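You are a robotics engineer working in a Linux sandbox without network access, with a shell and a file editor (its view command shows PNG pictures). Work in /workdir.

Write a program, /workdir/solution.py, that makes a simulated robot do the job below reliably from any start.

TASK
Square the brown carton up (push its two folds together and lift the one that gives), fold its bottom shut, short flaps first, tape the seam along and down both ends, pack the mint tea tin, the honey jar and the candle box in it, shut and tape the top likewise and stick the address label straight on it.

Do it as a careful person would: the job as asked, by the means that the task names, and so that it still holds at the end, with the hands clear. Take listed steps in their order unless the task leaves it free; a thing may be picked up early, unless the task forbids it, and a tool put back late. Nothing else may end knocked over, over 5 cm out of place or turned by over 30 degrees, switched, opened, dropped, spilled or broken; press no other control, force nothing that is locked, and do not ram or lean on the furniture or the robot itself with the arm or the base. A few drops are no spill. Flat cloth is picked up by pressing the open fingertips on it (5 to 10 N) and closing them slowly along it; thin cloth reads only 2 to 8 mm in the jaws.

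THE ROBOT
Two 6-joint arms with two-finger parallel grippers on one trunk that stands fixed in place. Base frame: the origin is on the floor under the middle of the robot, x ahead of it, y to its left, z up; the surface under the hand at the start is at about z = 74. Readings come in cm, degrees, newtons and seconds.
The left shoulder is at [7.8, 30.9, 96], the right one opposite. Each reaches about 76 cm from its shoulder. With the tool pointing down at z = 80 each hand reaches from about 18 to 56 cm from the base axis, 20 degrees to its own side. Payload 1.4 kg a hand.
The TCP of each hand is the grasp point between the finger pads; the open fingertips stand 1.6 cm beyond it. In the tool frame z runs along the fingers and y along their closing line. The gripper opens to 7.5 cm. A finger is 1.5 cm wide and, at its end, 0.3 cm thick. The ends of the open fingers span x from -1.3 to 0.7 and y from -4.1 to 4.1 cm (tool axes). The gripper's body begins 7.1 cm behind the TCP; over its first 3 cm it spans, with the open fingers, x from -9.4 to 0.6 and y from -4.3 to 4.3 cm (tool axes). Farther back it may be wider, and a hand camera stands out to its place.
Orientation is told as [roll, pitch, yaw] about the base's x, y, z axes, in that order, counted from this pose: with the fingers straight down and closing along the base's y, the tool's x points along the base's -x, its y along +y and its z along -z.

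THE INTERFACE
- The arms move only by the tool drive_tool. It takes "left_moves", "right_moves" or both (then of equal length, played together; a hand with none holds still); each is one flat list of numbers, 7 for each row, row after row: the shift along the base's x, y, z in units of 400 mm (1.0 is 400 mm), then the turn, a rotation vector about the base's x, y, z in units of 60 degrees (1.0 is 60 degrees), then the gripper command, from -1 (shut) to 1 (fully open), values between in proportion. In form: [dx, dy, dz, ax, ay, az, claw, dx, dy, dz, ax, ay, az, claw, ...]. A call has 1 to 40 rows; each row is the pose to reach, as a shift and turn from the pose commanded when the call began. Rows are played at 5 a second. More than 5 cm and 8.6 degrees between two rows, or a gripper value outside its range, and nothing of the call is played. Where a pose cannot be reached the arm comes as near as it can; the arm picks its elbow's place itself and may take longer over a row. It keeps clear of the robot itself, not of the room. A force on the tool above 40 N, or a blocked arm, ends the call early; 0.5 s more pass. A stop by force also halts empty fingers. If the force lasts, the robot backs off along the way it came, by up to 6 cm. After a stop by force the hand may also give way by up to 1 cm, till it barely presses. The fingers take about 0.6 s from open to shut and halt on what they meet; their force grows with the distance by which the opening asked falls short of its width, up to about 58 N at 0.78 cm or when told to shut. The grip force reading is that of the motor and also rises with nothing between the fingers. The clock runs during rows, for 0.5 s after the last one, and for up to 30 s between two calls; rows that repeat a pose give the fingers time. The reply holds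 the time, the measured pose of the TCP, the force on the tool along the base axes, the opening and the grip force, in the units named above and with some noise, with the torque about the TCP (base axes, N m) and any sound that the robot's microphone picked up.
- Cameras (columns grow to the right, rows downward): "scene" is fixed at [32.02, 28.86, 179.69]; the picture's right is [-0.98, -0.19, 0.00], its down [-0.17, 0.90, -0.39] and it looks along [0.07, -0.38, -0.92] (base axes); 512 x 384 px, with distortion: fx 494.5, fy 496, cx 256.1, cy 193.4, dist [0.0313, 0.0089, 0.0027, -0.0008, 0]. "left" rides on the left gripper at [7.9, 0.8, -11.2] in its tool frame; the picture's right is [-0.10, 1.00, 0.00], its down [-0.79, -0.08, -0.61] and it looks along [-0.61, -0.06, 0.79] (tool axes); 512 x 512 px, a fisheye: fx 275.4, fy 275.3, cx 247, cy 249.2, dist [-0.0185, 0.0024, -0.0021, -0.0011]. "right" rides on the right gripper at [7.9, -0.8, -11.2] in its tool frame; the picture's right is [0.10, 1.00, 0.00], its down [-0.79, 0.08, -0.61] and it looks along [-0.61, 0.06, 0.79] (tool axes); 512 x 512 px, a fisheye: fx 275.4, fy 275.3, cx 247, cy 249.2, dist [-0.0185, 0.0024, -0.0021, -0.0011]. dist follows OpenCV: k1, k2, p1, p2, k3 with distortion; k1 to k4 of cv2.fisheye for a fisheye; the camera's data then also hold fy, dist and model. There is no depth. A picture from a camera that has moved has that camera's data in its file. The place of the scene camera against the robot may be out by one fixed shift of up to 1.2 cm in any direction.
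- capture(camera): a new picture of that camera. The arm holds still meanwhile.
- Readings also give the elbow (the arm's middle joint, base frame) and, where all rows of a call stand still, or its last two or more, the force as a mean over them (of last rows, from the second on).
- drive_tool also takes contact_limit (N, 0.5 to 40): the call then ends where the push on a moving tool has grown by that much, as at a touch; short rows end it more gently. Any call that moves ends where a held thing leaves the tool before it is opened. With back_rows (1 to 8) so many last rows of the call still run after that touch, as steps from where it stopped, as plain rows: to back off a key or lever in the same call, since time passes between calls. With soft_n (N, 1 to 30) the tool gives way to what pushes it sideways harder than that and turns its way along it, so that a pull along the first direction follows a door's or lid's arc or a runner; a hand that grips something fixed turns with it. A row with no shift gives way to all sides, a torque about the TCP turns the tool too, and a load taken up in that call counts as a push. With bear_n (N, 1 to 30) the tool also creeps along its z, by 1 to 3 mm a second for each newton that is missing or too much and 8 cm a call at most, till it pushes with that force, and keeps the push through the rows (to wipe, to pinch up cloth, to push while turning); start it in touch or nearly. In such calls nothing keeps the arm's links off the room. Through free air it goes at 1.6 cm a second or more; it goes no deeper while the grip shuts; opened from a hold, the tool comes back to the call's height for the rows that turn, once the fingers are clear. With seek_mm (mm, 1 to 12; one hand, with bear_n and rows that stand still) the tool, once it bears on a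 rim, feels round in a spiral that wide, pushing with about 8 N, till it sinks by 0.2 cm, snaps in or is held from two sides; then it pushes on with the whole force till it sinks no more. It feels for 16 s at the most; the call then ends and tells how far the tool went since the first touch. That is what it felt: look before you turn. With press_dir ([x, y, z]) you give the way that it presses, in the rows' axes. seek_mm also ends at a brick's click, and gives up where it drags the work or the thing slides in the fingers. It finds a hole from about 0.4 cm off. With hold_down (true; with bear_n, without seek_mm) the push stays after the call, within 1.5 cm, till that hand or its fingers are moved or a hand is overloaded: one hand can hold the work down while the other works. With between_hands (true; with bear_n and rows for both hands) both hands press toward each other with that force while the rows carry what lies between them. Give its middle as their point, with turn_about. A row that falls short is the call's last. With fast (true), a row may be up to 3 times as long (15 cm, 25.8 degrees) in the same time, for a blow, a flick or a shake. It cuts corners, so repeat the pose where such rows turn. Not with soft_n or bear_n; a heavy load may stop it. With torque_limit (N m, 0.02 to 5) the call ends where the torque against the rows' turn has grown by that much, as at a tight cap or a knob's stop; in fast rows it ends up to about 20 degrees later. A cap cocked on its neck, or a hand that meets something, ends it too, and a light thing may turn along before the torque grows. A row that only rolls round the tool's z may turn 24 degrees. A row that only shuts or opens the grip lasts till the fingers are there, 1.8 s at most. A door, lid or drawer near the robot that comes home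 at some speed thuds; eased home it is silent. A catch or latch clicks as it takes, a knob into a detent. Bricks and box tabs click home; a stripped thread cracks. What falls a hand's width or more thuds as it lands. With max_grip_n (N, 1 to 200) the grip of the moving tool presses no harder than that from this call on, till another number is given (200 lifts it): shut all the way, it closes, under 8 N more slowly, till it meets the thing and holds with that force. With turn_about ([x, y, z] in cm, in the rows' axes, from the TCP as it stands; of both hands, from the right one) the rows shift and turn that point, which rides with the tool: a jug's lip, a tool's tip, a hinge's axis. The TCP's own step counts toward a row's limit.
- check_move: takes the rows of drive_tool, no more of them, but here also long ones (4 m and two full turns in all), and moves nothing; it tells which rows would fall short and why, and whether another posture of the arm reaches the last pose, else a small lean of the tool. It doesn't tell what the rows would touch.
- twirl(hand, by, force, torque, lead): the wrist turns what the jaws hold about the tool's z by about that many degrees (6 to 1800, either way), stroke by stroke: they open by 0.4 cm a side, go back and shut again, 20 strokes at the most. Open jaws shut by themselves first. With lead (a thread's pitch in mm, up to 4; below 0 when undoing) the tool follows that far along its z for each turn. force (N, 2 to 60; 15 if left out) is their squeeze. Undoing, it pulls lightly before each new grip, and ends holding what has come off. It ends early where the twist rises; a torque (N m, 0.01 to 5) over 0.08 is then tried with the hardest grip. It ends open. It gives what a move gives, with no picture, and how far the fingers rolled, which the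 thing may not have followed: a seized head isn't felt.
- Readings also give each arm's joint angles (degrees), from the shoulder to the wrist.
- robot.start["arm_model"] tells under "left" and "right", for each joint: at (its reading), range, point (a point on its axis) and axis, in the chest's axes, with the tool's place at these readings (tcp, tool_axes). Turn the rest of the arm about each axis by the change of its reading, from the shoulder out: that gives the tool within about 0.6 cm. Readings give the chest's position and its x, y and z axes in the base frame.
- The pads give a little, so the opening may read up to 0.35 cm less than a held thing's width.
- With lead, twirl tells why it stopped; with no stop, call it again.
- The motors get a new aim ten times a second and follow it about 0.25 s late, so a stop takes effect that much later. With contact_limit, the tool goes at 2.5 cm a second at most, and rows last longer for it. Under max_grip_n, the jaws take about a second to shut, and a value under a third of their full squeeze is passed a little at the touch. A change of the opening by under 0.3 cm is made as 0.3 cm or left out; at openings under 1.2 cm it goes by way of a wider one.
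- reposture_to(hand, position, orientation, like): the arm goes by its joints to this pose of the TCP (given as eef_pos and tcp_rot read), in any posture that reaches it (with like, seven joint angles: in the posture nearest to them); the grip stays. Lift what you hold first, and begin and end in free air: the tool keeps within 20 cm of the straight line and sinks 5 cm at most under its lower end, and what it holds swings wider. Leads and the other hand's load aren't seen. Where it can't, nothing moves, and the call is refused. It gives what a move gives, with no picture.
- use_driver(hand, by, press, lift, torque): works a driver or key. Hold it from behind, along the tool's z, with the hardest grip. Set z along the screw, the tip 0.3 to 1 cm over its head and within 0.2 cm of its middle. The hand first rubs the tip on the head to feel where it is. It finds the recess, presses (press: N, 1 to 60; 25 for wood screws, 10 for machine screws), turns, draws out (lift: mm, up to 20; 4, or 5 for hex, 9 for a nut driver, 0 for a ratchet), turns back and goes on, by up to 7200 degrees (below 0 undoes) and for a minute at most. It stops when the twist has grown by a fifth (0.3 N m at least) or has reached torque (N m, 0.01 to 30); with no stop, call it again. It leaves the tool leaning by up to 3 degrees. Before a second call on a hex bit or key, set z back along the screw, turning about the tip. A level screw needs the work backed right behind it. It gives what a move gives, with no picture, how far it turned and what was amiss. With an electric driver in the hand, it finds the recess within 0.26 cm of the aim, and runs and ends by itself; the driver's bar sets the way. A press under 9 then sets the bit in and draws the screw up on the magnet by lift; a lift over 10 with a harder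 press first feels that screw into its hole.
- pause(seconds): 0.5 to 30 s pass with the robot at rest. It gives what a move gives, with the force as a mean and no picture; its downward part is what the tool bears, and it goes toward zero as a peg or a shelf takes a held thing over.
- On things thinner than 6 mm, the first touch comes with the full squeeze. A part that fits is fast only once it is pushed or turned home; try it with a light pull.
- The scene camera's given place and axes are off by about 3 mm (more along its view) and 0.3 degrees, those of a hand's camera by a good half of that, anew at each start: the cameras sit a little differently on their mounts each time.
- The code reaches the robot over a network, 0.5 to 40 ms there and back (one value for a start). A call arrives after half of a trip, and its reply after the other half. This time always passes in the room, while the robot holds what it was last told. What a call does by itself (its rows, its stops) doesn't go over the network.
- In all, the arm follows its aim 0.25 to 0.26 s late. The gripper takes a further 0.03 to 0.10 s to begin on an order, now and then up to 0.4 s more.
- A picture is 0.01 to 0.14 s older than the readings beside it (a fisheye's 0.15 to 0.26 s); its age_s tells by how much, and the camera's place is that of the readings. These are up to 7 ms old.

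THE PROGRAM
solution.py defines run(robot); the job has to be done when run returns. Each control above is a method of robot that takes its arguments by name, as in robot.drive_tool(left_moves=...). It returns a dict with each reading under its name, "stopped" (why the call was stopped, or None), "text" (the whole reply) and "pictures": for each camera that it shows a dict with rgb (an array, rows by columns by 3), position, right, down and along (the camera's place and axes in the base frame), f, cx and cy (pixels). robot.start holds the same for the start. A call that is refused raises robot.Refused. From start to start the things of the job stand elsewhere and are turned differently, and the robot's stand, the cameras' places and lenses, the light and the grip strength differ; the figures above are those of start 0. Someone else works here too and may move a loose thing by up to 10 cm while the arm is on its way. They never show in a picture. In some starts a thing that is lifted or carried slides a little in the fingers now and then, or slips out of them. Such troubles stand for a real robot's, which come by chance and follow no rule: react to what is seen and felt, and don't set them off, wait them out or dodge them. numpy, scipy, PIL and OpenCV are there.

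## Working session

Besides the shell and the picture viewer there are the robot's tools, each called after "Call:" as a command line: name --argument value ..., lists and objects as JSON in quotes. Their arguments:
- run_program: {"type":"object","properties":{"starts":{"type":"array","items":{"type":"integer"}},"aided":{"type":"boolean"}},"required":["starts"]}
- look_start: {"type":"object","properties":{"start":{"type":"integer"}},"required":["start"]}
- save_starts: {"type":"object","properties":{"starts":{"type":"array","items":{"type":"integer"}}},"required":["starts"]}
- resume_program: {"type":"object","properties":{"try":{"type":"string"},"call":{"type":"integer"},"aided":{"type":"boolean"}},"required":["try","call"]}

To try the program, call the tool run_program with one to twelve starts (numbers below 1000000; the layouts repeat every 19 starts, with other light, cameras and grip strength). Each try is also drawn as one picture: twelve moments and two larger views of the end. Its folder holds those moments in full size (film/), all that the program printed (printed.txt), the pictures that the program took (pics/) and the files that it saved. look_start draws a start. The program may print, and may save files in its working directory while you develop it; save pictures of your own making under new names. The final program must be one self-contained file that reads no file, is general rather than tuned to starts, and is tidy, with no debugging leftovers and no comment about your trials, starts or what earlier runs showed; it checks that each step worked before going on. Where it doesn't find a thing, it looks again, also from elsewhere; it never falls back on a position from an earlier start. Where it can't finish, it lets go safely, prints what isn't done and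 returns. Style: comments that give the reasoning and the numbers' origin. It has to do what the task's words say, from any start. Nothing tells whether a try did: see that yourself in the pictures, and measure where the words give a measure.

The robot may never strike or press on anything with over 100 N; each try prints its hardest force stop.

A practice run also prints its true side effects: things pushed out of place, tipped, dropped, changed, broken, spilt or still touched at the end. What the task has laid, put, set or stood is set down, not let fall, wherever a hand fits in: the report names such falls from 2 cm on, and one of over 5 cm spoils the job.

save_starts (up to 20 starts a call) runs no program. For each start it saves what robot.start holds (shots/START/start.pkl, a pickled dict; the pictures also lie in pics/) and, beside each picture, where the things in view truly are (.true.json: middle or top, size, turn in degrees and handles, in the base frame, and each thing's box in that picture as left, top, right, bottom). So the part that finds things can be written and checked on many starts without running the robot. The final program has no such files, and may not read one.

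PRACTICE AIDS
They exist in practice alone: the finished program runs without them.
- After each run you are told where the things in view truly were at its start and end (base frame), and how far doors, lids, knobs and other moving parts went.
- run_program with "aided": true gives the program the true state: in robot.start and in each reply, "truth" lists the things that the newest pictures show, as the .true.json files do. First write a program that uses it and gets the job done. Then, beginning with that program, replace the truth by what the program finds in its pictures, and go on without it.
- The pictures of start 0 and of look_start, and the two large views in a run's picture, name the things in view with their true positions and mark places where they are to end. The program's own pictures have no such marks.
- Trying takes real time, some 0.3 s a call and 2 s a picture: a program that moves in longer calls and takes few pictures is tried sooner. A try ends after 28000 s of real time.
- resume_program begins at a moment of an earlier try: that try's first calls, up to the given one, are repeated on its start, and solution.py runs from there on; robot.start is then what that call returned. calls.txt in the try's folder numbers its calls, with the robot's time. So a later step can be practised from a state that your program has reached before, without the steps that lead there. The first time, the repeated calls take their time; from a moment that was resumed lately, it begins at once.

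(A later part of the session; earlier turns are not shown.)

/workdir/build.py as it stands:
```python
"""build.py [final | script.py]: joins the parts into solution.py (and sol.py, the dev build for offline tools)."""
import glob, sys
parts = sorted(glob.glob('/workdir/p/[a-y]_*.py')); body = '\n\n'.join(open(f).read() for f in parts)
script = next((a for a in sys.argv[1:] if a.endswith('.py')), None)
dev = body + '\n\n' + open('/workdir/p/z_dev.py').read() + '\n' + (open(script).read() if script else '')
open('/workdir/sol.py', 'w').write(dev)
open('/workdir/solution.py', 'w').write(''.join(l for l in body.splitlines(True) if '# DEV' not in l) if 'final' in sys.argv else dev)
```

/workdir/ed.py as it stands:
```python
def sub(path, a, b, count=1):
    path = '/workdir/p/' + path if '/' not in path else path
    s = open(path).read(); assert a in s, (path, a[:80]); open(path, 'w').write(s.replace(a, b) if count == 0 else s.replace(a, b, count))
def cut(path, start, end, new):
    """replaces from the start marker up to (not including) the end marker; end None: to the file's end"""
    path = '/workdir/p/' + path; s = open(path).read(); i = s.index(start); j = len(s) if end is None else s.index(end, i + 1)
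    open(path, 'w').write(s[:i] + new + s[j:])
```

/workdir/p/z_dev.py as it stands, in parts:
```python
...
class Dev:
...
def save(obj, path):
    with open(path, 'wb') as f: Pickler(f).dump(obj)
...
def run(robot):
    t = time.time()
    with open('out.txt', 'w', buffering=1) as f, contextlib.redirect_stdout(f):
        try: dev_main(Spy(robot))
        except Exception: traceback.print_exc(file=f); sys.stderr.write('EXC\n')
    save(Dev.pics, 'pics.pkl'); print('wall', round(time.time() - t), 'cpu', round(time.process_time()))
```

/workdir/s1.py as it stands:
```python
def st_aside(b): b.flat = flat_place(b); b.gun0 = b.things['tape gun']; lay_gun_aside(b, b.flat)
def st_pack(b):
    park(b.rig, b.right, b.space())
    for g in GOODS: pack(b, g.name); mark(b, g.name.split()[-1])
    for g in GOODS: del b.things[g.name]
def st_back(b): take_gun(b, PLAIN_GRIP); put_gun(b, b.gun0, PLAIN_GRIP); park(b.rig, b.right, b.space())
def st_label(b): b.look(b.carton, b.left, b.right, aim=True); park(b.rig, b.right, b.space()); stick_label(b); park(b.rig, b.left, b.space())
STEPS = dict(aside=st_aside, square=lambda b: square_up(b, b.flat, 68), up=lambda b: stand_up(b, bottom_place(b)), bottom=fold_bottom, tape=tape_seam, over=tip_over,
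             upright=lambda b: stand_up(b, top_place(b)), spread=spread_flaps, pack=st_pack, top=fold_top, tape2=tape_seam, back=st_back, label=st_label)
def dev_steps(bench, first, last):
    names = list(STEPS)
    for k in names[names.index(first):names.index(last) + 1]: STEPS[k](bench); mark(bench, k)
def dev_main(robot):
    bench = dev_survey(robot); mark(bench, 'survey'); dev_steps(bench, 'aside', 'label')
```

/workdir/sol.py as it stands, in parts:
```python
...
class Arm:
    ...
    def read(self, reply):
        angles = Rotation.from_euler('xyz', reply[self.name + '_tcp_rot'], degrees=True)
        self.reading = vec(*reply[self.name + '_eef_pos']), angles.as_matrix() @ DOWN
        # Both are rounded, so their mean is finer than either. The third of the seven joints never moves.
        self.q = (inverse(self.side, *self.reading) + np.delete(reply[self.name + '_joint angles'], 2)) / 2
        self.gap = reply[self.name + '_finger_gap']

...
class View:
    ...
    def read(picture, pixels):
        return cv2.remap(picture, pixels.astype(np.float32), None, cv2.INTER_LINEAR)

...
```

```bash
cd /workdir; df -h . | tail -1; ls runs/080_start18/pics | head -8; du -sh runs/080_start18; python3 - <<'E'
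from ed import *
sub('z_dev.py', "    save(Dev.pics, 'pics.pkl');", "    for c in Dev.pics: c.rgb = c.mask = None\n    save(Dev.pics, 'pics.pkl');")
E
python3 build.py s1.py
```

```text
/dev/vda        252G  3.7G   78G   5% /
000_left.json
000_left.png
000_right.json
000_right.png
000_scene.json
000_scene.png
004_scene.json
004_scene.png
42M	runs/080_start18
```

Call:
run_program --starts '[18,5,12,0]' --aided true

```text
start 18: the program ran to its end; ended at 384 s after 212 calls; force stops 0; side effects: parcel gun is still touched; picture: runs/081_start18/film.png
truly, at the start (base frame, cm): brown carton middle [40.7, -8.1, 74.2], turned -85.0 degrees; mint tea tin middle [31.5, 24.4, 78.0], turned -90.0 degrees; brown carton inside top [36.5, -8.5, 81.8], turned -85.0 degrees; honey jar middle [31.5, 17.0, 77.8], turned -90.0 degrees; candle box middle [31.5, 9.6, 77.1], turned 0.0 degrees; address label middle [49.4, 17.0, 81.5], turned -90.0 degrees; brown carton front bottom flap middle [32.1, -8.8, 74.2], turned to 0.0 degrees (shut 90.0, open 0.0); brown carton left bottom flap middle [32.2, -5.3, 74.8], turned to 0.0 degrees (shut 90.0, open 0.0); brown carton left wall middle [40.4, -4.6, 74.8], turned to 2.0 degrees (shut 90.0, open 0.0); brown carton back bottom flap middle [33.3, -23.8, 75.1], turned to 0.0 degrees (shut 90.0, open 0.0); brown carton back wall middle [41.9, -23.1, 75.1], turned to 178.0 degrees (shut 90.0, open 0.0); brown carton left top flap middle [48.7, -4.0, 74.8], turned to 0.0 degrees (shut 90.0, open 0.0); brown carton front top flap middle [49.3, -7.4, 74.2], turned to 0.0 degrees (shut 90.0, open 0.0); brown carton back top flap middle [50.5, -22.4, 75.1], turned to 0.0 degrees (shut 90.0, open 0.0); gift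 tray middle [31.5, 17.0, 74.7], turned -90.0 degrees; leaflet middle [69.0, -15.0, 87.3], turned -90.0 degrees
truly, at the end (base frame, cm): brown carton middle [35.8, -21.9, 86.4], turned -71.0 degrees; mint tea tin middle [31.5, 24.4, 78.0], turned -90.0 degrees; brown carton inside top [43.1, -19.4, 90.6], turned -71.0 degrees; honey jar middle [31.5, 17.0, 77.8], turned -90.0 degrees; candle box middle [31.5, 9.6, 77.1], turned 0.0 degrees; address label middle [49.4, 17.0, 81.5], turned -90.0 degrees; red tape gun middle [39.8, -58.1, 81.7], turned 18.0 degrees; brown carton left bottom flap middle [40.7, -12.8, 91.1], turned to 85.6 degrees (shut 90.0, open 0.0); brown carton back bottom flap middle [48.2, -18.4, 94.1], turned to 41.2 degrees (shut 90.0, open 0.0); brown carton left wall middle [39.7, -9.1, 86.4], turned to 87.6 degrees (shut 90.0, open 0.0); brown carton front bottom flap middle [36.1, -21.8, 95.0], turned to 4.6 degrees (shut 90.0, open 0.0); brown carton back wall middle [50.6, -17.6, 86.4], turned to 92.4 degrees (shut 90.0, open 0.0); yellow t-shirt middle [56.7, -73.6, 76.3], its own corners (two of the hem, then the upper outer ends) [[58.7, -82.5, 74.2], [64.6, -75.5, 75.5], [65.5, -68.1, 75.1], [46.6, -77.1, 74.1]], the middle of its top edge [60.0, -62.9, 75.4], 24% lying open; brown carton right bottom flap middle [45.7, -26.7, 90.3], turned to 97.4 degrees (shut 90.0, open 0.0); brown carton left top flap middle [39.7, -9.1, 78.2], turned to 0.1 degrees (shut 90.0, open 0.0); brown carton right wall middle [46.8, -30.3, 86.4], turned to 87.6 degrees (shut 90.0, open 0.0)
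truly, parts that move: brown carton front bottom flap turns from 90 (shut) to 0 (open) degrees: 0 at the start, -4.8 to 16.7 on the way, 4.6 at the end; brown carton left bottom flap turns from 90 (shut) to 0 (open) degrees: 0 at the start, 0 to 134.3 on the way, 85.6 at the end; brown carton left wall turns from 90 (shut) to 0 (open) degrees: 2 at the start, 2 to 134.7 on the way, 87.6 at the end; brown carton back bottom flap turns from 90 (shut) to 0 (open) degrees: 0 at the start, -6.5 to 73.3 on the way, 41.2 at the end; brown carton back wall turns from 90 (shut) to 0 (open) degrees: 178 at the start, 45.3 to 178 on the way, 92.4 at the end; brown carton left top flap turns from 90 (shut) to 0 (open) degrees: 0 at the start, 0 to 0.1 on the way, 0.1 at the end; brown carton front top flap turns from 90 (shut) to 0 (open) degrees: 0 at the start, -2.7 to 3.4 on the way, -0.3 at the end; brown carton back top flap turns from 90 (shut) to 0 (open) degrees: 0 at the start, 0 to 5.8 on the way, 1.3 at the end
EXC
wall 481 cpu 29

start 5: the program ran to its end; ended at 231 s after 135 calls; force stops 0; side effects: none; picture: runs/081_start5/film.png
truly, at the start (base frame, cm): brown carton middle [43.8, -11.3, 74.2], turned -76.0 degrees; mint tea tin middle [36.4, 19.0, 78.0], turned 79.0 degrees; brown carton inside top [39.8, -12.3, 81.8], turned -76.0 degrees; honey jar middle [37.8, 26.3, 77.8], turned 79.0 degrees; candle box middle [39.2, 33.6, 77.1], turned 169.0 degrees; address label middle [54.4, 15.8, 81.5], turned -74.0 degrees; brown carton left bottom flap middle [35.0, -9.9, 74.8], turned to 0.0 degrees (shut 90.0, open 0.0); brown carton front bottom flap middle [35.5, -13.4, 74.2], turned to 0.0 degrees (shut 90.0, open 0.0);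 brown carton left wall middle [43.0, -7.9, 74.8], turned to 2.0 degrees (shut 90.0, open 0.0); brown carton left top flap middle [51.0, -6.0, 74.8], turned to 0.0 degrees (shut 90.0, open 0.0); brown carton back bottom flap middle [39.0, -27.9, 75.1], turned to 0.0 degrees (shut 90.0, open 0.0); brown carton front top flap middle [52.2, -9.3, 74.2], turned to 0.0 degrees (shut 90.0, open 0.0); brown carton back wall middle [47.4, -25.9, 75.1], turned to 178.0 degrees (shut 90.0, open 0.0); gift tray middle [37.8, 26.3, 74.7], turned 79.0 degrees; brown carton back top flap middle [55.8, -23.8, 75.1], turned to 0.0 degrees (shut 90.0, open 0.0); label feeder middle [56.9, 16.5, 77.7], turned -74.0 degrees
truly, at the end (base frame, cm): mint tea tin middle [36.4, 19.0, 78.0], turned 79.0 degrees; brown carton inside top [41.3, -4.0, 81.8], turned -87.0 degrees; honey jar middle [37.8, 26.3, 77.8], turned 79.0 degrees; candle box middle [39.2, 33.6, 77.1], turned 169.0 degrees; address label middle [54.4, 15.8, 81.5], turned -74.0 degrees; brown carton left wall middle [45.4, -0.3, 74.8], turned to 2.0 degrees (shut 90.0, open 0.0); brown carton left bottom flap middle [37.2, -0.7, 74.9], turned to -0.7 degrees (shut 90.0, open 0.0); brown carton back bottom flap middle [37.6, -19.2, 75.1], turned to -0.4 degrees (shut 90.0, open 0.0); brown carton front bottom flap middle [36.9, -4.2, 74.2], turned to 0.8 degrees (shut 90.0, open 0.0); brown carton back wall middle [46.2, -18.8, 75.1], turned to 178.0 degrees (shut 90.0, open 0.0); brown carton left top flap middle [53.6, 0.1, 74.9], turned to -0.8 degrees (shut 90.0, open 0.0); brown carton front top flap middle [54.2, -3.4, 74.2], turned to 0.8 degrees (shut 90.0, open 0.0); brown carton back top flap middle [54.8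, -18.4, 75.1], turned to -0.5 degrees (shut 90.0, open 0.0); label feeder middle [56.9, 16.5, 77.7], turned -74.0 degrees; leaflet middle [76.9, -1.8, 87.3], turned -88.0 degrees; gift tray middle [37.8, 26.3, 74.7], turned 79.0 degrees
truly, parts that move: brown carton left bottom flap turns from 90 (shut) to 0 (open) degrees: 0 at the start, -0.7 to 0 on the way, -0.7 at the end; brown carton front bottom flap turns from 90 (shut) to 0 (open) degrees: 0 at the start, 0 to 0.8 on the way, 0.8 at the end; brown carton left wall turns from 90 (shut) to 0 (open) degrees: 2 at the start, 2 to 2 on the way, 2 at the end; brown carton left top flap turns from 90 (shut) to 0 (open) degrees: 0 at the start, -0.8 to 0 on the way, -0.8 at the end; brown carton back bottom flap turns from 90 (shut) to 0 (open) degrees: 0 at the start, -0.4 to 0 on the way, -0.4 at the end; brown carton front top flap turns from 90 (shut) to 0 (open) degrees: 0 at the start, 0 to 0.8 on the way, 0.8 at the end; brown carton back wall turns from 90 (shut) to 0 (open) degrees: 178 at the start, 177.9 to 178 on the way, 178 at the end; brown carton back top flap turns from 90 (shut) to 0 (open) degrees: 0 at the start, -0.5 to 0 on the way, -0.5 at the end
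EXC
wall 273 cpu 19

start 12: the program ran to its end; ended at 320 s after 177 calls; force stops 0; side effects: none; picture: runs/081_start12/film.png
truly, at the start (base frame, cm): brown carton middle [35.8, -4.8, 74.2], turned -92.0 degrees; mint tea tin middle [32.3, 28.3, 78.0], turned -75.0 degrees; brown carton inside top [31.6, -4.6, 81.8], turned -92.0 degrees; honey jar middle [34.3, 21.2, 77.8], turned -75.0 degrees; candle box middle [36.2, 14.1, 77.1], turned 15.0 degrees; address label middle [49.5, 25.7, 81.5], turned -84.0 degrees; gift tray middle [34.3, 21.2, 74.7], turned -75.0 degrees; brown carton front bottom flap middle [27.1, -4.4, 74.2], turned to 0.0 degrees (shut 90.0, open 0.0); brown carton left bottom flap middle [27.7, -1.0, 74.8], turned to 0.0 degrees (shut 90.0, open 0.0); brown carton back bottom flap middle [26.6, -19.4, 75.1], turned to 0.0 degrees (shut 90.0, open 0.0); brown carton left wall middle [35.9, -1.3, 74.8], turned to 2.0 degrees (shut 90.0, open 0.0); label feeder middle [52.1, 26.0, 77.7], turned -84.0 degrees; brown carton back wall middle [35.2, -19.8, 75.1], turned to 178.0 degrees (shut 90.0, open 0.0); brown carton left top flap middle [44.1, -1.6, 74.8], turned to 0.0 degrees (shut 90.0, open 0.0); brown carton front top flap middle [44.4, -5.1, 74.2], turned to 0.0 degrees (shut 90.0, open 0.0); brown carton back top flap middle [43.8, -20.1, 75.1], turned to 0.0 degrees (shut 90.0, open 0.0)
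truly, at the end (base frame, cm): brown carton middle [28.9, -29.8, 86.4], turned 13.0 degrees; mint tea tin middle [32.3, 28.3, 78.0], turned -75.0 degrees; brown carton inside top [27.1, -22.3, 90.6], turned 13.0 degrees; honey jar middle [34.3, 21.2, 77.8], turned -75.0 degrees; candle box middle [36.2, 14.1, 77.1], turned 15.0 degrees; address label middle [49.5, 25.7, 81.5], turned -84.0 degrees; brown carton front bottom flap middle [28.9, -29.8, 95.0], turned to -0.1 degrees (shut 90.0, open 0.0); brown carton left bottom flap middle [22.9, -26.4, 94.6], turned to 1.2 degrees (shut 90.0, open 0.0); brown carton back bottom flap middle [38.6, -18.1, 95.0], turned to 0.1 degrees (shut 90.0, open 0.0); brown carton right bottom flap middle [44.5, -21.5, 94.6], turned to 1.3 degrees (shut 90.0, open 0.0); brown carton left wall middle [22.9, -26.3, 86.4], turned to 35.9 degrees (shut 90.0, open 0.0); brown carton back wall middle [38.6, -18.1, 86.4], turned to 144.1 degrees (shut 90.0, open 0.0); brown carton right wall middle [44.6, -21.6, 86.4], turned to 35.9 degrees (shut 90.0, open 0.0); brown carton front top flap middle [28.9, -29.8, 77.8], turned to -0.3 degrees (shut 90.0, open 0.0); brown carton left top flap middle [22.9, -26.3, 78.2], turned to -0.0 degrees (shut 90.0, open 0.0); brown carton back top flap middle [38.6, -18.1, 77.8], turned to -0.4 degrees (shut 90.0, open 0.0)
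truly, parts that move: brown carton front bottom flap turns from 90 (shut) to 0 (open) degrees: 0 at the start, -3.9 to 1.3 on the way, -0.1 at the end; brown carton left bottom flap turns from 90 (shut) to 0 (open) degrees: 0 at the start, 0 to 6.1 on the way, 1.2 at the end; brown carton back bottom flap turns from 90 (shut) to 0 (open) degrees: 0 at the start, -5.8 to 6.3 on the way, 0.1 at the end; brown carton left wall turns from 90 (shut) to 0 (open) degrees: 2 at the start, 2 to 135 on the way, 35.9 at the end; brown carton back wall turns from 90 (shut) to 0 (open) degrees: 178 at the start, 45 to 178 on the way, 144.1 at the end; brown carton left top flap turns from 90 (shut) to 0 (open) degrees: 0 at the start, 0 to 0 on the way, -0 at the end; brown carton front top flap turns from 90 (shut) to 0 (open) degrees: 0 at the start, -3 to 1.4 on the way, -0.3 at the end; brown carton back top flap turns from 90 (shut) to 0 (open) degrees: 0 at the start, -9.9 to 1 on the way, -0.4 at the end
EXC
wall 374 cpu 26

start 0: the program ran to its end; ended at 231 s after 136 calls; force stops 0; side effects: none; picture: runs/081_start0/film.png
truly, at the start (base frame, cm): brown carton middle [40.9, -18.6, 74.2], turned -93.0 degrees; mint tea tin middle [34.6, 16.5, 78.0], turned -92.0 degrees; brown carton inside top [36.7, -18.4, 81.8], turned -93.0 degrees; honey jar middle [34.4, 9.1, 77.8], turned -92.0 degrees; candle box middle [34.1, 1.7, 77.1], turned -2.0 degrees; address label middle [53.9, 17.1, 81.5], turned -107.0 degrees; brown carton back bottom flap middle [31.4, -33.1, 75.1], turned to 0.0 degrees (shut 90.0, open 0.0); brown carton front bottom flap middle [32.3, -18.1, 74.2], turned to 0.0 degrees (shut 90.0, open 0.0); brown carton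 left bottom flap middle [32.9, -14.7, 74.8], turned to 0.0 degrees (shut 90.0, open 0.0); brown carton back wall middle [40.0, -33.6, 75.1], turned to 178.0 degrees (shut 90.0, open 0.0); brown carton left wall middle [41.1, -15.1, 74.8], turned to 2.0 degrees (shut 90.0, open 0.0); brown carton back top flap middle [48.7, -34.1, 75.1], turned to 0.0 degrees (shut 90.0, open 0.0); brown carton front top flap middle [49.5, -19.1, 74.2], turned to 0.0 degrees (shut 90.0, open 0.0); brown carton left top flap middle [49.3, -15.6, 74.8], turned to 0.0 degrees (shut 90.0, open 0.0); red tape gun middle [44.3, -52.2, 76.9], turned -7.0 degrees; gift tray middle [34.4, 9.1, 74.7], turned -92.0 degrees
truly, at the end (base frame, cm): mint tea tin middle [34.6, 16.5, 78.0], turned -92.0 degrees; brown carton inside top [30.1, -8.7, 85.0], turned -95.0 degrees; honey jar middle [34.4, 9.1, 77.8], turned -92.0 degrees; address label middle [53.9, 17.1, 81.5], turned -107.0 degrees; brown carton left top flap middle [43.0, -4.0, 84.3], turned to -0.0 degrees (shut 90.0, open 0.0); brown carton back wall middle [33.2, -20.8, 83.0], turned to 141.7 degrees (shut 90.0, open 0.0); brown carton left wall middle [34.8, -3.3, 84.3], turned to 38.3 degrees (shut 90.0, open 0.0); brown carton back top flap middle [41.8, -21.6, 83.0], turned to 0.0 degrees (shut 90.0, open 0.0); brown carton back bottom flap middle [24.6, -20.0, 83.0], turned to 0.4 degrees (shut 90.0, open 0.0); brown carton front top flap middle [43.1, -7.4, 77.9], turned to 1.1 degrees (shut 90.0, open 0.0); brown carton left bottom flap middle [26.6, -2.5, 84.2], turned to 0.2 degrees (shut 90.0, open 0.0); brown carton front bottom flap middle [25.9, -5.8, 77.8], turned to -0.1 degrees (shut 90.0, open 0.0); gift tray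 middle [34.4, 9.1, 74.7], turned -92.0 degrees; label feeder middle [56.4, 16.3, 77.7], turned -107.0 degrees; leaflet middle [76.4, -23.6, 87.3], turned -104.0 degrees
truly, parts that move: brown carton back bottom flap turns from 90 (shut) to 0 (open) degrees: 0 at the start, 0 to 0.4 on the way, 0.4 at the end; brown carton front bottom flap turns from 90 (shut) to 0 (open) degrees: 0 at the start, -0.1 to 0.1 on the way, -0.1 at the end; brown carton left bottom flap turns from 90 (shut) to 0 (open) degrees: 0 at the start, 0 to 0.2 on the way, 0.2 at the end; brown carton back wall turns from 90 (shut) to 0 (open) degrees: 178 at the start, 141.7 to 178 on the way, 141.7 at the end; brown carton left wall turns from 90 (shut) to 0 (open) degrees: 2 at the start, 2 to 38.3 on the way, 38.3 at the end; brown carton back top flap turns from 90 (shut) to 0 (open) degrees: 0 at the start, 0 to 0 on the way, 0 at the end; brown carton front top flap turns from 90 (shut) to 0 (open) degrees: 0 at the start, 0 to 1.1 on the way, 1.1 at the end; brown carton left top flap turns from 90 (shut) to 0 (open) degrees: 0 at the start, -0.1 to 0 on the way, -0 at the end
EXC
wall 274 cpu 19
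```

```bash
cd /workdir; cat > lo.sh <<'E'
#!/bin/bash
# lo.sh RUN START [FROM] [TO]: the log from/to a pattern
python3 - "$@" <<'PY'
import sys,re,glob,os
r,s=sys.argv[1:3]; L=open(glob.glob(f'/workdir/runs/{int(r):03d}_start{s}/out.txt')[0]).read().splitlines()
a=sys.argv[3] if len(sys.argv)>3 else 'MARK survey'; i=next((k for k,l in enumerate(L) if a in l),0); L=L[i:]
if len(sys.argv)>4: j=next((k for k,l in enumerate(L) if sys.argv[4] in l and k),len(L)); L=L[:j+1]
out=[]; tb=[]
for l in L:
    if l.startswith('  File'): tb.append(l.split()[-1]); continue
    if l.startswith('Traceback') or (tb and l.startswith('    ')): continue
    if tb: l=l+' '+'>'.join(tb[2:]); tb=[]
    l=re.sub(r'      m -?\d+ c -?[\d.]+','',l) if not os.environ.get('M') else l
    if os.environ.get('Q') and l.startswith('[') and '!!' not in l: continue
    out.append(l[:int(os.environ.get('W',190))])
print('\n'.join(out[-int(os.environ.get('N',200)):]))
PY
E
chmod +x lo.sh; ./lo.sh 81 5 gauge; echo; ./lo.sh 81 0 "MARK aside"; echo; ./lo.sh 81 12 "MARK aside" "MARK up"
```

```text
gauge [ 0.2  0.9  0.  -0. ] | lab -0.0 -0.1 0.0 -0.5 | tap 0.0 -0.3 0.0 -0.1 | car -0.1 0.0 0.1 -0.5 | can 0.2 -0.0 0.0 -0.3 | min 0.1 0.0 0.0 0.8 | hon 0.2 0.0 0.0 0.0 | tra -0.1 0.0 0.0 -0
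MARK survey call 79 cpu 14 clock 130.2
  place carton 43.1 -20.0 -78.3 cost 0.0
  place tape gun 44.3 -58.0 22.5 cost 0.1
[80] r 39.9 -55.6 83.1 e -0.0 0.4 -0.5 F -3 4 0 | th=2
  LOOK tape gun 44.5 -53.7 1.6  moved -0.1 0.1 0.7 score 0.72 err -0.1 -0.2 0.0 0.6
[83] r 39.8 -55.6 78.1 e -0.4 0.5 -0.4 F 1 1 2 | th=2
[84] r 39.8 -55.6 78.1 e 0.0 0.1 -0.3 F -0 0 1 | th=2
[85] r 39.8 -55.6 78.1 e -0.0 0.1 -0.3 F -2 3 0 | th=2
[86] r 39.8 -55.6 78.1 e -0.1 0.1 -0.3 F -3 4 -0 | th=2
[87] r 39.8 -55.6 75.1 e 0.2 -0.2 0.7 F -1 1 2 | th=2
[88] r 39.8 -55.5 75.1 e 0.3 -0.2 0.7 F 1 -1 3 gap 2.17 | th=2
[89] r 39.8 -55.5 80.1 e 0.8 -0.5 0.9 F 1 1 -7 gap 2.17 | th=2
[90] r 40.6 -61.3 79.1 e -0.0 -0.1 0.1 F -6 6 -4 gap 2.17 | th=2
[91] r 40.6 -61.3 79.1 e -0.0 -0.1 0.0 F -6 6 -2 gap 2.17 | th=2
[92] r 40.6 -61.3 75.1 e 0.2 0.0 0.7 F -0 -0 1 gap 2.17 | th=2
[93] r 40.6 -61.3 75.1 e 0.1 0.2 -0.3 F 1 -0 2 | th=2
[94] r 40.6 -61.3 83.1 e 0.4 0.1 0.0 F 1 -0 -3 | th=2
  LOOK tape gun 44.2 -57.9 23.1  moved -0.2 0.0 0.6 score 0.75 err -0.0 -0.3 0.0 1.1
MARK aside call 96 cpu 15 clock None
  tips right cost 65 [[0.03, 0.22, -0.97], [-0.13, 0.19, -0.97]]
  tips left cost 14 [[0.18, -0.44, -0.88], [0.13, -0.64, -0.75]]
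  tips right cost 7 [[0.03, 0.22, -0.97], [-0.04, 0.2, -0.98]]
  tips left cost 14 [[0.18, -0.44, -0.88], [0.13, -0.64, -0.75]]
[97] r 50.4 -37.3 80.2 e -0.4 0.4 -0.3 F -6 1 0 | th=2
[98] l 41.0 1.6 80.1 e -0.6 -0.2 -0.2 F 0 -0 2 | th=2
  LOOK carton 45.7 -18.0 -76.9 skew 4 moved 0.0 -0.3 -0.4 score 0.59 err -0.1 -0.3 0.1 -0.9
[102] r 50.0 -36.6 74.3 e -0.3 0.1 -0.2 F 8 -2 -2 | l 41.4 0.4 74.2 e -0.0 0.1 -0.0 F -4 3 2 | th=2 43.8 -11.3 74.2 y-76 t0
[103] r 50.0 -36.6 74.2 e -0.3 0.8 -0.1 F -1 -4 0 | l 41.4 0.4 74.1 e -0.0 -0.4 0.2 F -4 6 2 | th=2 43.8 -11.2 74.2 y-76 t0
[104] r 47.0 -38.7 74.2 e -0.1 1.1 -0.1 F 8 -6 -2 | l 39.3 -1.4 74.1 e 0.5 -0.1 0.2 F 3 4 -0 | th=2 42.1 -12.6 74.2 y-78 t0
[105] r 47.0 -38.7 74.2 e -0.3 1.4 -0.0 F 10 -16 -2 | l 39.3 -1.4 74.1 e 0.5 -0.4 0.3 F 0 14 0 | th=2 42.0 -12.7 74.2 y-79 t0
[106] l 39.3 -1.4 74.1 e 0.5 -0.4 0.3 F -0 16 0 | r 47.0 -38.7 74.5 e -0.3 1.5 -0.2 F 4 -17 -2 | th=2 42.0 -12.7 74.2 y-79 t0
[107] l 39.3 -1.4 74.1 e 0.4 -0.6 0.3 F -0 18 2 | r 47.0 -38.7 74.8 e -0.2 1.5 0.2 F 5 -20 -3 | th=2 42.0 -12.8 74.4 y-78 t1
[108] l 39.3 -1.4 74.1 e 0.4 -0.7 0.4 F -0 21 0 | r 47.0 -38.7 75.1 e -0.2 1.6 0.2 F 5 -22 -3 | th=2 41.9 -12.8 74.5 y-78 t2
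[109] l 39.3 -1.4 74.1 e 0.4 -0.8 0.4 F -1 23 0 | r 47.0 -38.7 75.4 e -0.2 1.7 0.3 F 6 -23 -1 | th=2 41.9 -12.8 74.7 y-78 t2
[110] l 39.3 -1.4 74.1 e 0.4 -0.8 0.4 F -2 23 0 | r 47.0 -38.7 75.7 e -0.2 1.7 0.4 F 6 -24 -1 | th=2 41.9 -12.8 74.8 y-78 t3
[111] l 39.3 -1.4 74.1 e 0.4 -0.8 0.4 F -2 23 -1 | r 47.0 -38.7 76.0 e -0.3 1.7 0.5 F 6 -24 -1 | th=2 41.9 -12.8 74.9 y-78 t3
[112] r 46.7 -37.1 79.3 e 0.2 0.1 0.4 F 6 -15 0 | l 39.3 -1.4 74.1 e 0.4 -0.4 0.2 F 2 10 0 | th=2 42.0 -12.7 75.8 y-78 t9
[113] r 46.2 -34.8 82.6 e 1.0 -1.5 0.5 F 8 -13 2 | l 39.3 -1.4 74.1 e 0.4 -0.2 0.2 F 4 4 -1 | th=2 42.3 -12.4 76.8 y-78 t14
[114] r 45.6 -31.9 85.1 e 1.9 -3.4 0.7 F 7 -12 3 | l 39.3 -1.4 74.1 e 0.4 -0.0 0.1 F 3 3 -0 | th=2 42.4 -12.0 77.7 y-78 t18
[115] r 44.9 -28.4 86.9 e 2.5 -5.7 1.2 F 5 -14 4 | l 39.3 -1.4 74.1 e 0.3 0.4 0.1 F 3 3 1 | th=2 42.4 -11.4 78.3 y-78 t22
[116] r 44.9 -28.4 86.9 e 4.3 -8.3 1.1 F 5 -18 1 | l 42.1 -15.2 94.7 e -3.7 12.7 -12.3 F -11 26 -4 | th=2 42.3 -12.7 83.7 y-74 t10
[117] r 44.9 -28.4 86.9 e 4.3 -8.3 1.1 F 5 -19 2 | l 42.1 -15.2 94.7 e -3.7 12.7 -12.3 F -11 26 -5 | th=2 42.3 -12.7 83.7 y-74 t10
[118] r 43.8 -23.2 87.6 e 3.2 -5.4 0.9 F 10 -13 5 | l 39.3 -1.4 74.1 e -2.9 4.8 0.0 F -11 26 23 | th=2 40.0 -6.4 78.5 y-72 t23
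[119] r 44.6 -27.1 88.6 e 1.1 -2.5 -0.0 F -6 -2 1 | th=2 39.7 -6.9 78.5 y-75 t23
[120] l 39.0 0.0 83.1 e -2.2 3.6 -3.5 F -3 7 -5 | th=2 39.9 -7.1 82.1 y-76 t14
[121] l 42.7 2.2 99.1 e 0.1 2.7 -0.6 F 4 7 2 | th=2 44.7 -6.7 95.5 y-87 t17
[123] r 37.4 -17.4 102.3 e 0.0 -0.4 0.1 F 3 0 1 | th=2 45.5 -3.8 74.2 y-87 t0
  LOOK carton 42.2 -10.3 -87.0 skew 102 moved 0.6 2.2 -8.7 score 0.14 err -3.9 0.2 7.1 -0.0
[126] l 34.7 -4.5 103.7 e -0.4 0.2 -0.3 F 1 -1 0 | th=2 45.5 -3.8 74.2 y-87 t0
[128] r 36.2 -15.4 103.5 e 0.0 -0.1 -0.1 F -3 -2 -2 | th=2
  LOOK carton 46.3 -17.6 -87.8 skew 93 moved 4.7 -5.1 -9.5 score 0.26 err 0.2 -7.1 7.2 -0.8
[131] l 43.8 -0.3 99.0 e 0.2 0.3 -0.2 F -7 2 -3 | th=2
[133] r 40.7 -20.5 100.2 e -0.1 0.1 -0.2 F 0 1 2 | th=2
  LOOK carton 36.6 -11.6 -90.7 skew 117 moved -5.0 0.9 -12.4 score 0.21 err -9.5 -1.2 6.4 -3.7
<run_path>.Trouble: the carton is not to be seen dev_steps><lambda>>square_up>look

MARK aside call 97 cpu 15 clock None
  tips right cost 344 [[0.64, 0.18, -0.75], [0.69, 0.21, -0.69]]
  tips left cost 12 [[0.06, -0.38, -0.92], [-0.0, -0.66, -0.75]]
  tips right cost 9 [[0.01, 0.21, -0.98], [0.09, 0.21, -0.97]]
  tips left cost 12 [[0.06, -0.38, -0.92], [-0.0, -0.66, -0.75]]
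[98] r 40.0 -45.4 80.2 e -0.2 0.2 -0.2 F 4 -2 -1 | th=2 40.9 -18.6 74.2 y-93 t0
[99] l 42.1 -5.4 80.1 e -0.2 -0.2 -0.2 F -6 4 1 | th=2 40.9 -18.6 74.2 y-93 t0
  LOOK carton 41.2 -25.3 -93.0 skew 4 moved 0.1 0.0 -0.1 score 0.61 err 0.0 0.3 0.1 -0.0
[103] r 40.2 -44.4 74.3 e -0.2 0.1 -0.1 F 4 -3 -2 | l 42.2 -6.4 74.2 e -0.5 0.7 0.0 F -7 6 3 | th=2 40.9 -18.6 74.2 y-93 t0
[104] r 40.2 -44.4 74.2 e 0.0 0.8 0.0 F 0 -5 1 | l 42.2 -6.4 74.1 e -0.1 -0.4 0.3 F -6 10 3 | th=2 40.9 -18.1 74.2 y-93 t0
[105] r 41.0 -49.4 74.2 e -0.3 1.3 -0.1 F -4 1 2 | l 41.1 -11.3 74.1 e 0.5 0.1 0.3 F -6 12 5 | th=2 40.8 -22.5 74.2 y-92 t0
[106] r 41.0 -49.4 74.2 e -0.3 1.6 -0.0 F -4 -11 1 | l 41.1 -11.3 74.1 e 0.5 -0.3 0.5 F -6 23 5 | th=2 40.8 -22.6 74.2 y-92 t0
[107] l 41.1 -11.3 74.1 e 0.5 -0.4 0.5 F -2 22 5 | r 41.0 -49.4 74.5 e -0.3 1.7 -0.0 F 1 -16 -2 | th=2 40.8 -22.6 74.2 y-92 t0
[108] l 41.1 -11.3 74.1 e 0.6 -0.5 0.5 F -2 24 6 | r 41.0 -49.4 74.8 e -0.4 1.8 0.1 F 1 -20 -3 | th=2 40.7 -22.6 74.4 y-92 t1
[109] l 41.1 -11.3 74.1 e 0.5 -0.6 0.6 F -2 27 6 | r 41.0 -49.4 75.1 e -0.4 1.9 0.3 F 2 -21 -1 | th=2 40.7 -22.6 74.5 y-92 t2
[110] l 41.1 -11.3 74.1 e 0.5 -0.6 0.6 F -3 30 7 | r 41.0 -49.4 75.4 e -0.5 2.0 0.4 F 1 -23 -2 | th=2 40.7 -22.6 74.6 y-92 t2
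[111] l 41.1 -11.3 74.1 e 0.5 -0.7 0.6 F -4 30 6 | r 41.0 -49.4 75.7 e -0.5 2.0 0.5 F -0 -24 -1 | th=2 40.7 -22.6 74.8 y-92 t3
[112] l 41.1 -11.3 74.1 e 0.5 -0.7 0.6 F -5 32 6 | r 41.0 -49.4 76.0 e -0.5 2.1 0.5 F 1 -24 -1 | th=2 40.7 -22.6 74.8 y-92 t3
[113] r 41.0 -47.7 79.3 e 0.3 0.4 0.4 F 4 -17 1 | l 41.1 -11.3 74.1 e 0.5 -0.2 0.4 F 0 15 5 | th=2 41.0 -22.5 75.8 y-91 t8
[114] r 41.0 -45.4 82.6 e 1.0 -1.3 0.5 F 4 -13 1 | l 41.1 -11.3 74.1 e 0.6 -0.0 0.3 F -3 12 4 | th=2 41.5 -22.3 76.9 y-91 t14
[115] r 41.0 -42.4 85.1 e 1.3 -3.5 0.8 F 4 -13 2 | l 41.1 -11.3 74.1 e 0.6 0.1 0.3 F -3 10 3 | th=2 41.6 -22.1 77.7 y-90 t18
[116] r 41.0 -38.8 86.9 e 1.8 -6.1 1.5 F 4 -16 6 | l 41.1 -11.3 74.1 e 0.6 0.1 0.2 F -1 6 3 | th=2 41.8 -21.8 78.4 y-89 t22
[117] r 41.0 -38.8 86.9 e 2.2 -8.9 1.3 F -0 -20 1 | l 41.1 -25.4 94.7 e 2.5 13.2 -11.3 F -6 30 -4 | th=2 43.6 -22.9 84.4 y-93 t9
[118] r 41.0 -38.8 86.9 e 2.2 -8.9 1.3 F -1 -18 1 | l 41.1 -25.4 94.7 e 2.5 13.2 -11.3 F -5 29 -4 | th=2 43.6 -22.9 84.4 y-93 t9
[119] r 41.0 -33.6 87.6 e 2.5 -6.3 1.1 F 4 -13 4 | l 41.1 -11.3 74.1 e -0.9 4.8 0.1 F -8 22 16 | th=2 41.2 -16.8 78.5 y-86 t23
[120] r 41.0 -37.6 88.6 e 0.9 -2.7 0.1 F -6 -2 1 | th=2 40.8 -16.9 78.5 y-89 t23
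[121] l 41.1 -9.8 83.1 e -0.8 4.1 -3.8 F -1 8 -6 | th=2 40.7 -16.6 81.8 y-89 t15
[122] l 43.4 -7.7 98.4 e 1.4 2.3 -0.1 F 1 8 -0 | th=2 43.9 -16.9 95.3 y-97 t16
[124] r 36.2 -25.7 101.7 e 0.1 -0.2 0.0 F 4 -0 2 | th=38 34.5 -6.6 77.8 y-95 t19
  LOOK carton 42.1 -21.8 -94.1 skew 105 moved 1.1 0.8 -4.0 score 0.14 err 7.6 -8.7 1.1 0.9
[127] l 36.2 -12.6 101.4 e -0.3 -0.2 0.0 F 5 -5 3 | th=38 34.5 -6.6 77.8 y-95 t19
[129] r 35.0 -23.6 102.6 e -0.0 0.0 -0.0 F -0 -1 -3 | th=38 34.5 -6.6 77.8 y-95 t19
  LOOK carton 34.2 -24.9 -92.7 skew 125 moved -6.9 -2.2 -2.6 score 0.17 err -0.3 -11.7 0.0 2.3
[132] l 44.5 -7.7 99.3 e 0.4 0.2 -0.2 F -8 4 -2 | th=38 34.5 -6.6 77.8 y-95 t19
[134] r 35.7 -20.5 100.7 e -0.1 0.1 -0.2 F 1 -1 3 | th=38 34.5 -6.6 77.8 y-95 t19
  LOOK carton 34.5 -16.3 -92.4 skew 56 moved -6.6 6.3 -2.3 score 0.26 err -0.1 -3.2 0.1 2.6
<run_path>.Trouble: the carton is not to be seen dev_steps><lambda>>square_up>look

MARK aside call 97 cpu 15 clock None
  tips right cost 11 [[-0.33, 0.22, -0.92], [-0.17, 0.21, -0.96]]
  tips left cost 34 [[-0.18, -0.06, -0.98], [-0.0, -0.66, -0.75]]
  tips right cost 10 [[-0.33, 0.22, -0.92], [-0.17, 0.21, -0.96]]
  tips left cost 34 [[-0.18, -0.06, -0.98], [-0.0, -0.66, -0.75]]
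[98] r 34.9 -31.5 80.3 e -0.3 0.2 -0.2 F -0 1 3 | th=2
[99] l 36.6 8.4 80.1 e -0.1 -0.2 -0.0 F -6 2 -0 | th=2
  LOOK carton 35.9 -11.5 -92.5 skew 4 moved 0.1 -0.0 0.0 score 0.56 err -0.0 0.2 0.1 -0.5
[103] r 35.0 -30.6 74.4 e -0.2 -0.1 -0.2 F 1 -1 2 | l 36.7 7.4 74.2 e -0.1 0.0 0.1 F -5 3 2 | th=2 35.8 -4.8 74.2 y-92 t0
[104] r 35.0 -30.6 74.3 e -0.1 0.6 -0.1 F -4 -5 3 | l 36.7 7.4 74.1 e -0.0 -0.7 0.0 F -7 8 3 | th=2 35.8 -4.7 74.2 y-92 t0
[105] r 39.1 -39.1 74.3 e -0.0 1.0 -0.1 F -4 -1 2 | l 39.1 -1.1 74.1 e 0.1 -0.3 -0.1 F 1 5 2 | th=2 38.9 -12.7 74.2 y-90 t0
[106] r 39.1 -39.1 74.3 e -0.0 1.3 0.0 F -3 -12 2 | l 39.1 -1.1 74.1 e -0.1 -0.6 -0.0 F 2 15 4 | th=2 38.9 -12.8 74.2 y-90 t0
[107] l 39.1 -1.1 74.1 e -0.1 -0.7 0.0 F 4 18 5 | r 39.1 -39.1 74.6 e -0.0 1.3 -0.0 F 0 -15 -4 | th=2 38.9 -12.8 74.2 y-90 t0
[108] l 39.1 -1.1 74.1 e -0.2 -0.7 0.0 F 4 18 5 | r 39.1 -39.1 74.9 e 0.0 1.4 0.1 F 1 -19 -2 | th=2 38.9 -12.8 74.3 y-90 t1
[109] l 39.1 -1.1 74.1 e -0.2 -0.9 0.1 F 4 23 6 | r 39.1 -39.1 75.2 e 0.0 1.5 0.3 F -0 -22 -2 | th=2 38.9 -12.8 74.5 y-90 t2
[110] l 39.1 -1.1 74.1 e -0.3 -1.0 0.1 F 3 25 6 | r 39.1 -39.1 75.5 e 0.2 1.5 0.6 F 2 -23 -2 | th=2 39.0 -12.9 74.7 y-90 t3
[111] l 39.1 -1.1 74.1 e -0.3 -1.0 0.1 F -1 26 5 | r 39.1 -39.1 75.8 e 0.2 1.5 0.5 F 1 -24 -2 | th=2 39.0 -12.9 74.8 y-90 t3
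[112] l 39.1 -1.1 74.1 e -0.3 -1.0 0.1 F -0 25 6 | r 39.1 -39.1 76.1 e 0.1 1.6 0.5 F 0 -24 -1 | th=2 39.0 -12.9 74.9 y-90 t3
[113] r 39.1 -37.5 79.3 e 0.8 0.0 0.5 F -1 -14 -1 | l 39.1 -1.1 74.1 e -0.1 -0.6 0.0 F 8 10 -2 | th=2 39.2 -12.7 75.8 y-89 t8
[114] r 39.1 -35.2 82.6 e 1.0 -1.4 0.4 F 0 -11 -0 | l 39.1 -1.1 74.1 e 0.0 -0.2 -0.0 F 7 4 -1 | th=2 39.2 -12.3 76.8 y-89 t13
[115] r 39.1 -32.2 85.1 e 1.2 -3.1 0.3 F -0 -12 0 | l 39.1 -1.1 74.1 e 0.0 0.4 -0.1 F 6 4 -1 | th=2 39.3 -11.5 77.5 y-88 t17
[116] r 39.1 -28.6 86.9 e 1.3 -5.4 0.6 F 1 -15 3 | l 39.1 -1.1 74.1 e 0.1 1.0 -0.1 F 6 4 1 | th=2 39.3 -10.8 78.1 y-88 t21
[117] r 39.1 -28.6 86.9 e 1.1 -0.1 1.0 F 2 -2 -0 | l 39.1 -15.1 94.7 e 0.4 -0.0 0.1 F -3 4 0 | th=135 39.3 -18.5 85.9 y-111 t74
[118] r 39.1 -28.6 86.9 e 1.1 -0.1 1.0 F 2 -2 0 | l 39.1 -15.1 94.7 e 0.4 -0.0 0.1 F -2 3 1 | th=135 39.3 -18.5 85.9 y-111 t74
[119] r 39.1 -23.3 87.6 e 0.6 -0.6 1.5 F 2 -3 5 | l 39.1 -1.1 74.1 e -0.2 1.3 -0.2 F -5 7 5 | th=83 39.6 -9.6 75.9 y-92 t9
[120] r 39.1 -27.3 88.6 e 0.2 0.0 0.9 F -4 2 -0 | th=80 39.7 -10.9 75.2 y-92 t5
[121] l 39.1 0.4 83.1 e 0.2 -0.1 0.1 F -1 -1 -3 | th=78 39.7 -10.7 74.2 y-92 t0
[122] l 41.2 1.6 99.0 e 0.1 -0.0 0.2 F -1 0 -2 | th=78 39.7 -10.7 74.2 y-92 t0
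[124] r 36.1 -17.1 101.5 e -0.1 -0.1 -0.1 F 3 1 3 | th=78
  LOOK carton 39.9 -11.6 -92.6 skew 79 moved 0.7 0.8 -2.5 score 0.52 err -0.2 0.0 -0.0 -0.6
MARK square call 126 cpu 17 clock None
  place carton 36.1 -21.2 -58.1 cost 0.0
[127] l 27.6 46.3 103.7 e -0.1 0.1 0.2 F 2 1 3 | th=78 39.7 -10.7 74.2 y-92 t0
[128] r 27.8 -44.4 103.3 e -0.1 0.1 -0.0 F 3 -2 2 | th=78 39.7 -10.7 74.2 y-92 t0
  hand stand the carton up right [-0.5  8.2  0.9  2.9 12.4  6.3] 31
[129] r 26.3 -10.8 91.3 e -0.1 0.1 -0.1 F -2 0 2 | th=78 39.7 -10.7 74.2 y-92 t0
  LOOK carton 39.9 -11.3 -91.3 skew 79 moved -0.0 0.2 1.3 score 0.44 err -0.2 0.2 -0.0 0.7
[132] r 32.0 -10.2 90.0 e -0.1 -0.1 -0.1 F -3 -2 3 | th=78 39.7 -10.7 74.2 y-92 t0
[133] r 32.0 -10.2 90.0 e 0.0 0.2 -0.1 F -1 -1 -1 gap 0.93 | th=78 39.3 -10.6 74.7 y-92 t3
[134] r 41.8 -16.5 98.3 e 0.1 0.1 -0.5 F -5 -2 -4 gap 0.29 | th=79 29.8 -24.3 87.4 y-58 t82
[135] r 41.8 -16.5 98.3 e 0.0 0.0 0.1 F -6 -1 -4 gap 0.29 | th=79 29.7 -24.5 88.1 y-57 t82
[136] r 41.8 -16.5 94.3 e 0.1 -0.1 0.6 F 4 2 3 gap 0.29 | Bb=6 th=79 29.0 -25.0 86.6 y-58 t90
[137] r 41.8 -16.5 94.3 e 0.0 -0.1 0.5 F 3 1 2 | th=79 28.9 -25.1 86.4 y-57 t90
[138] r 41.7 -17.5 99.7 e 0.2 0.1 0.3 F -5 -1 -2 | th=79 28.9 -25.1 86.4 y-57 t90
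[139] l 37.1 -5.3 103.6 e -0.2 -0.1 -0.2 F -4 4 -3 | th=79 28.9 -25.1 86.4 y-57 t90
[141] r 28.4 -24.3 103.9 e -0.1 -0.0 0.1 F -1 0 2 | th=79 28.9 -25.1 86.4 y-57 t90
  LOOK carton 36.2 -21.7 -57.0 skew 80 moved 0.1 -0.5 1.1 score 0.48 err -0.3 -0.1 0.0 0.0
MARK up call 143 cpu 20 clock None
```

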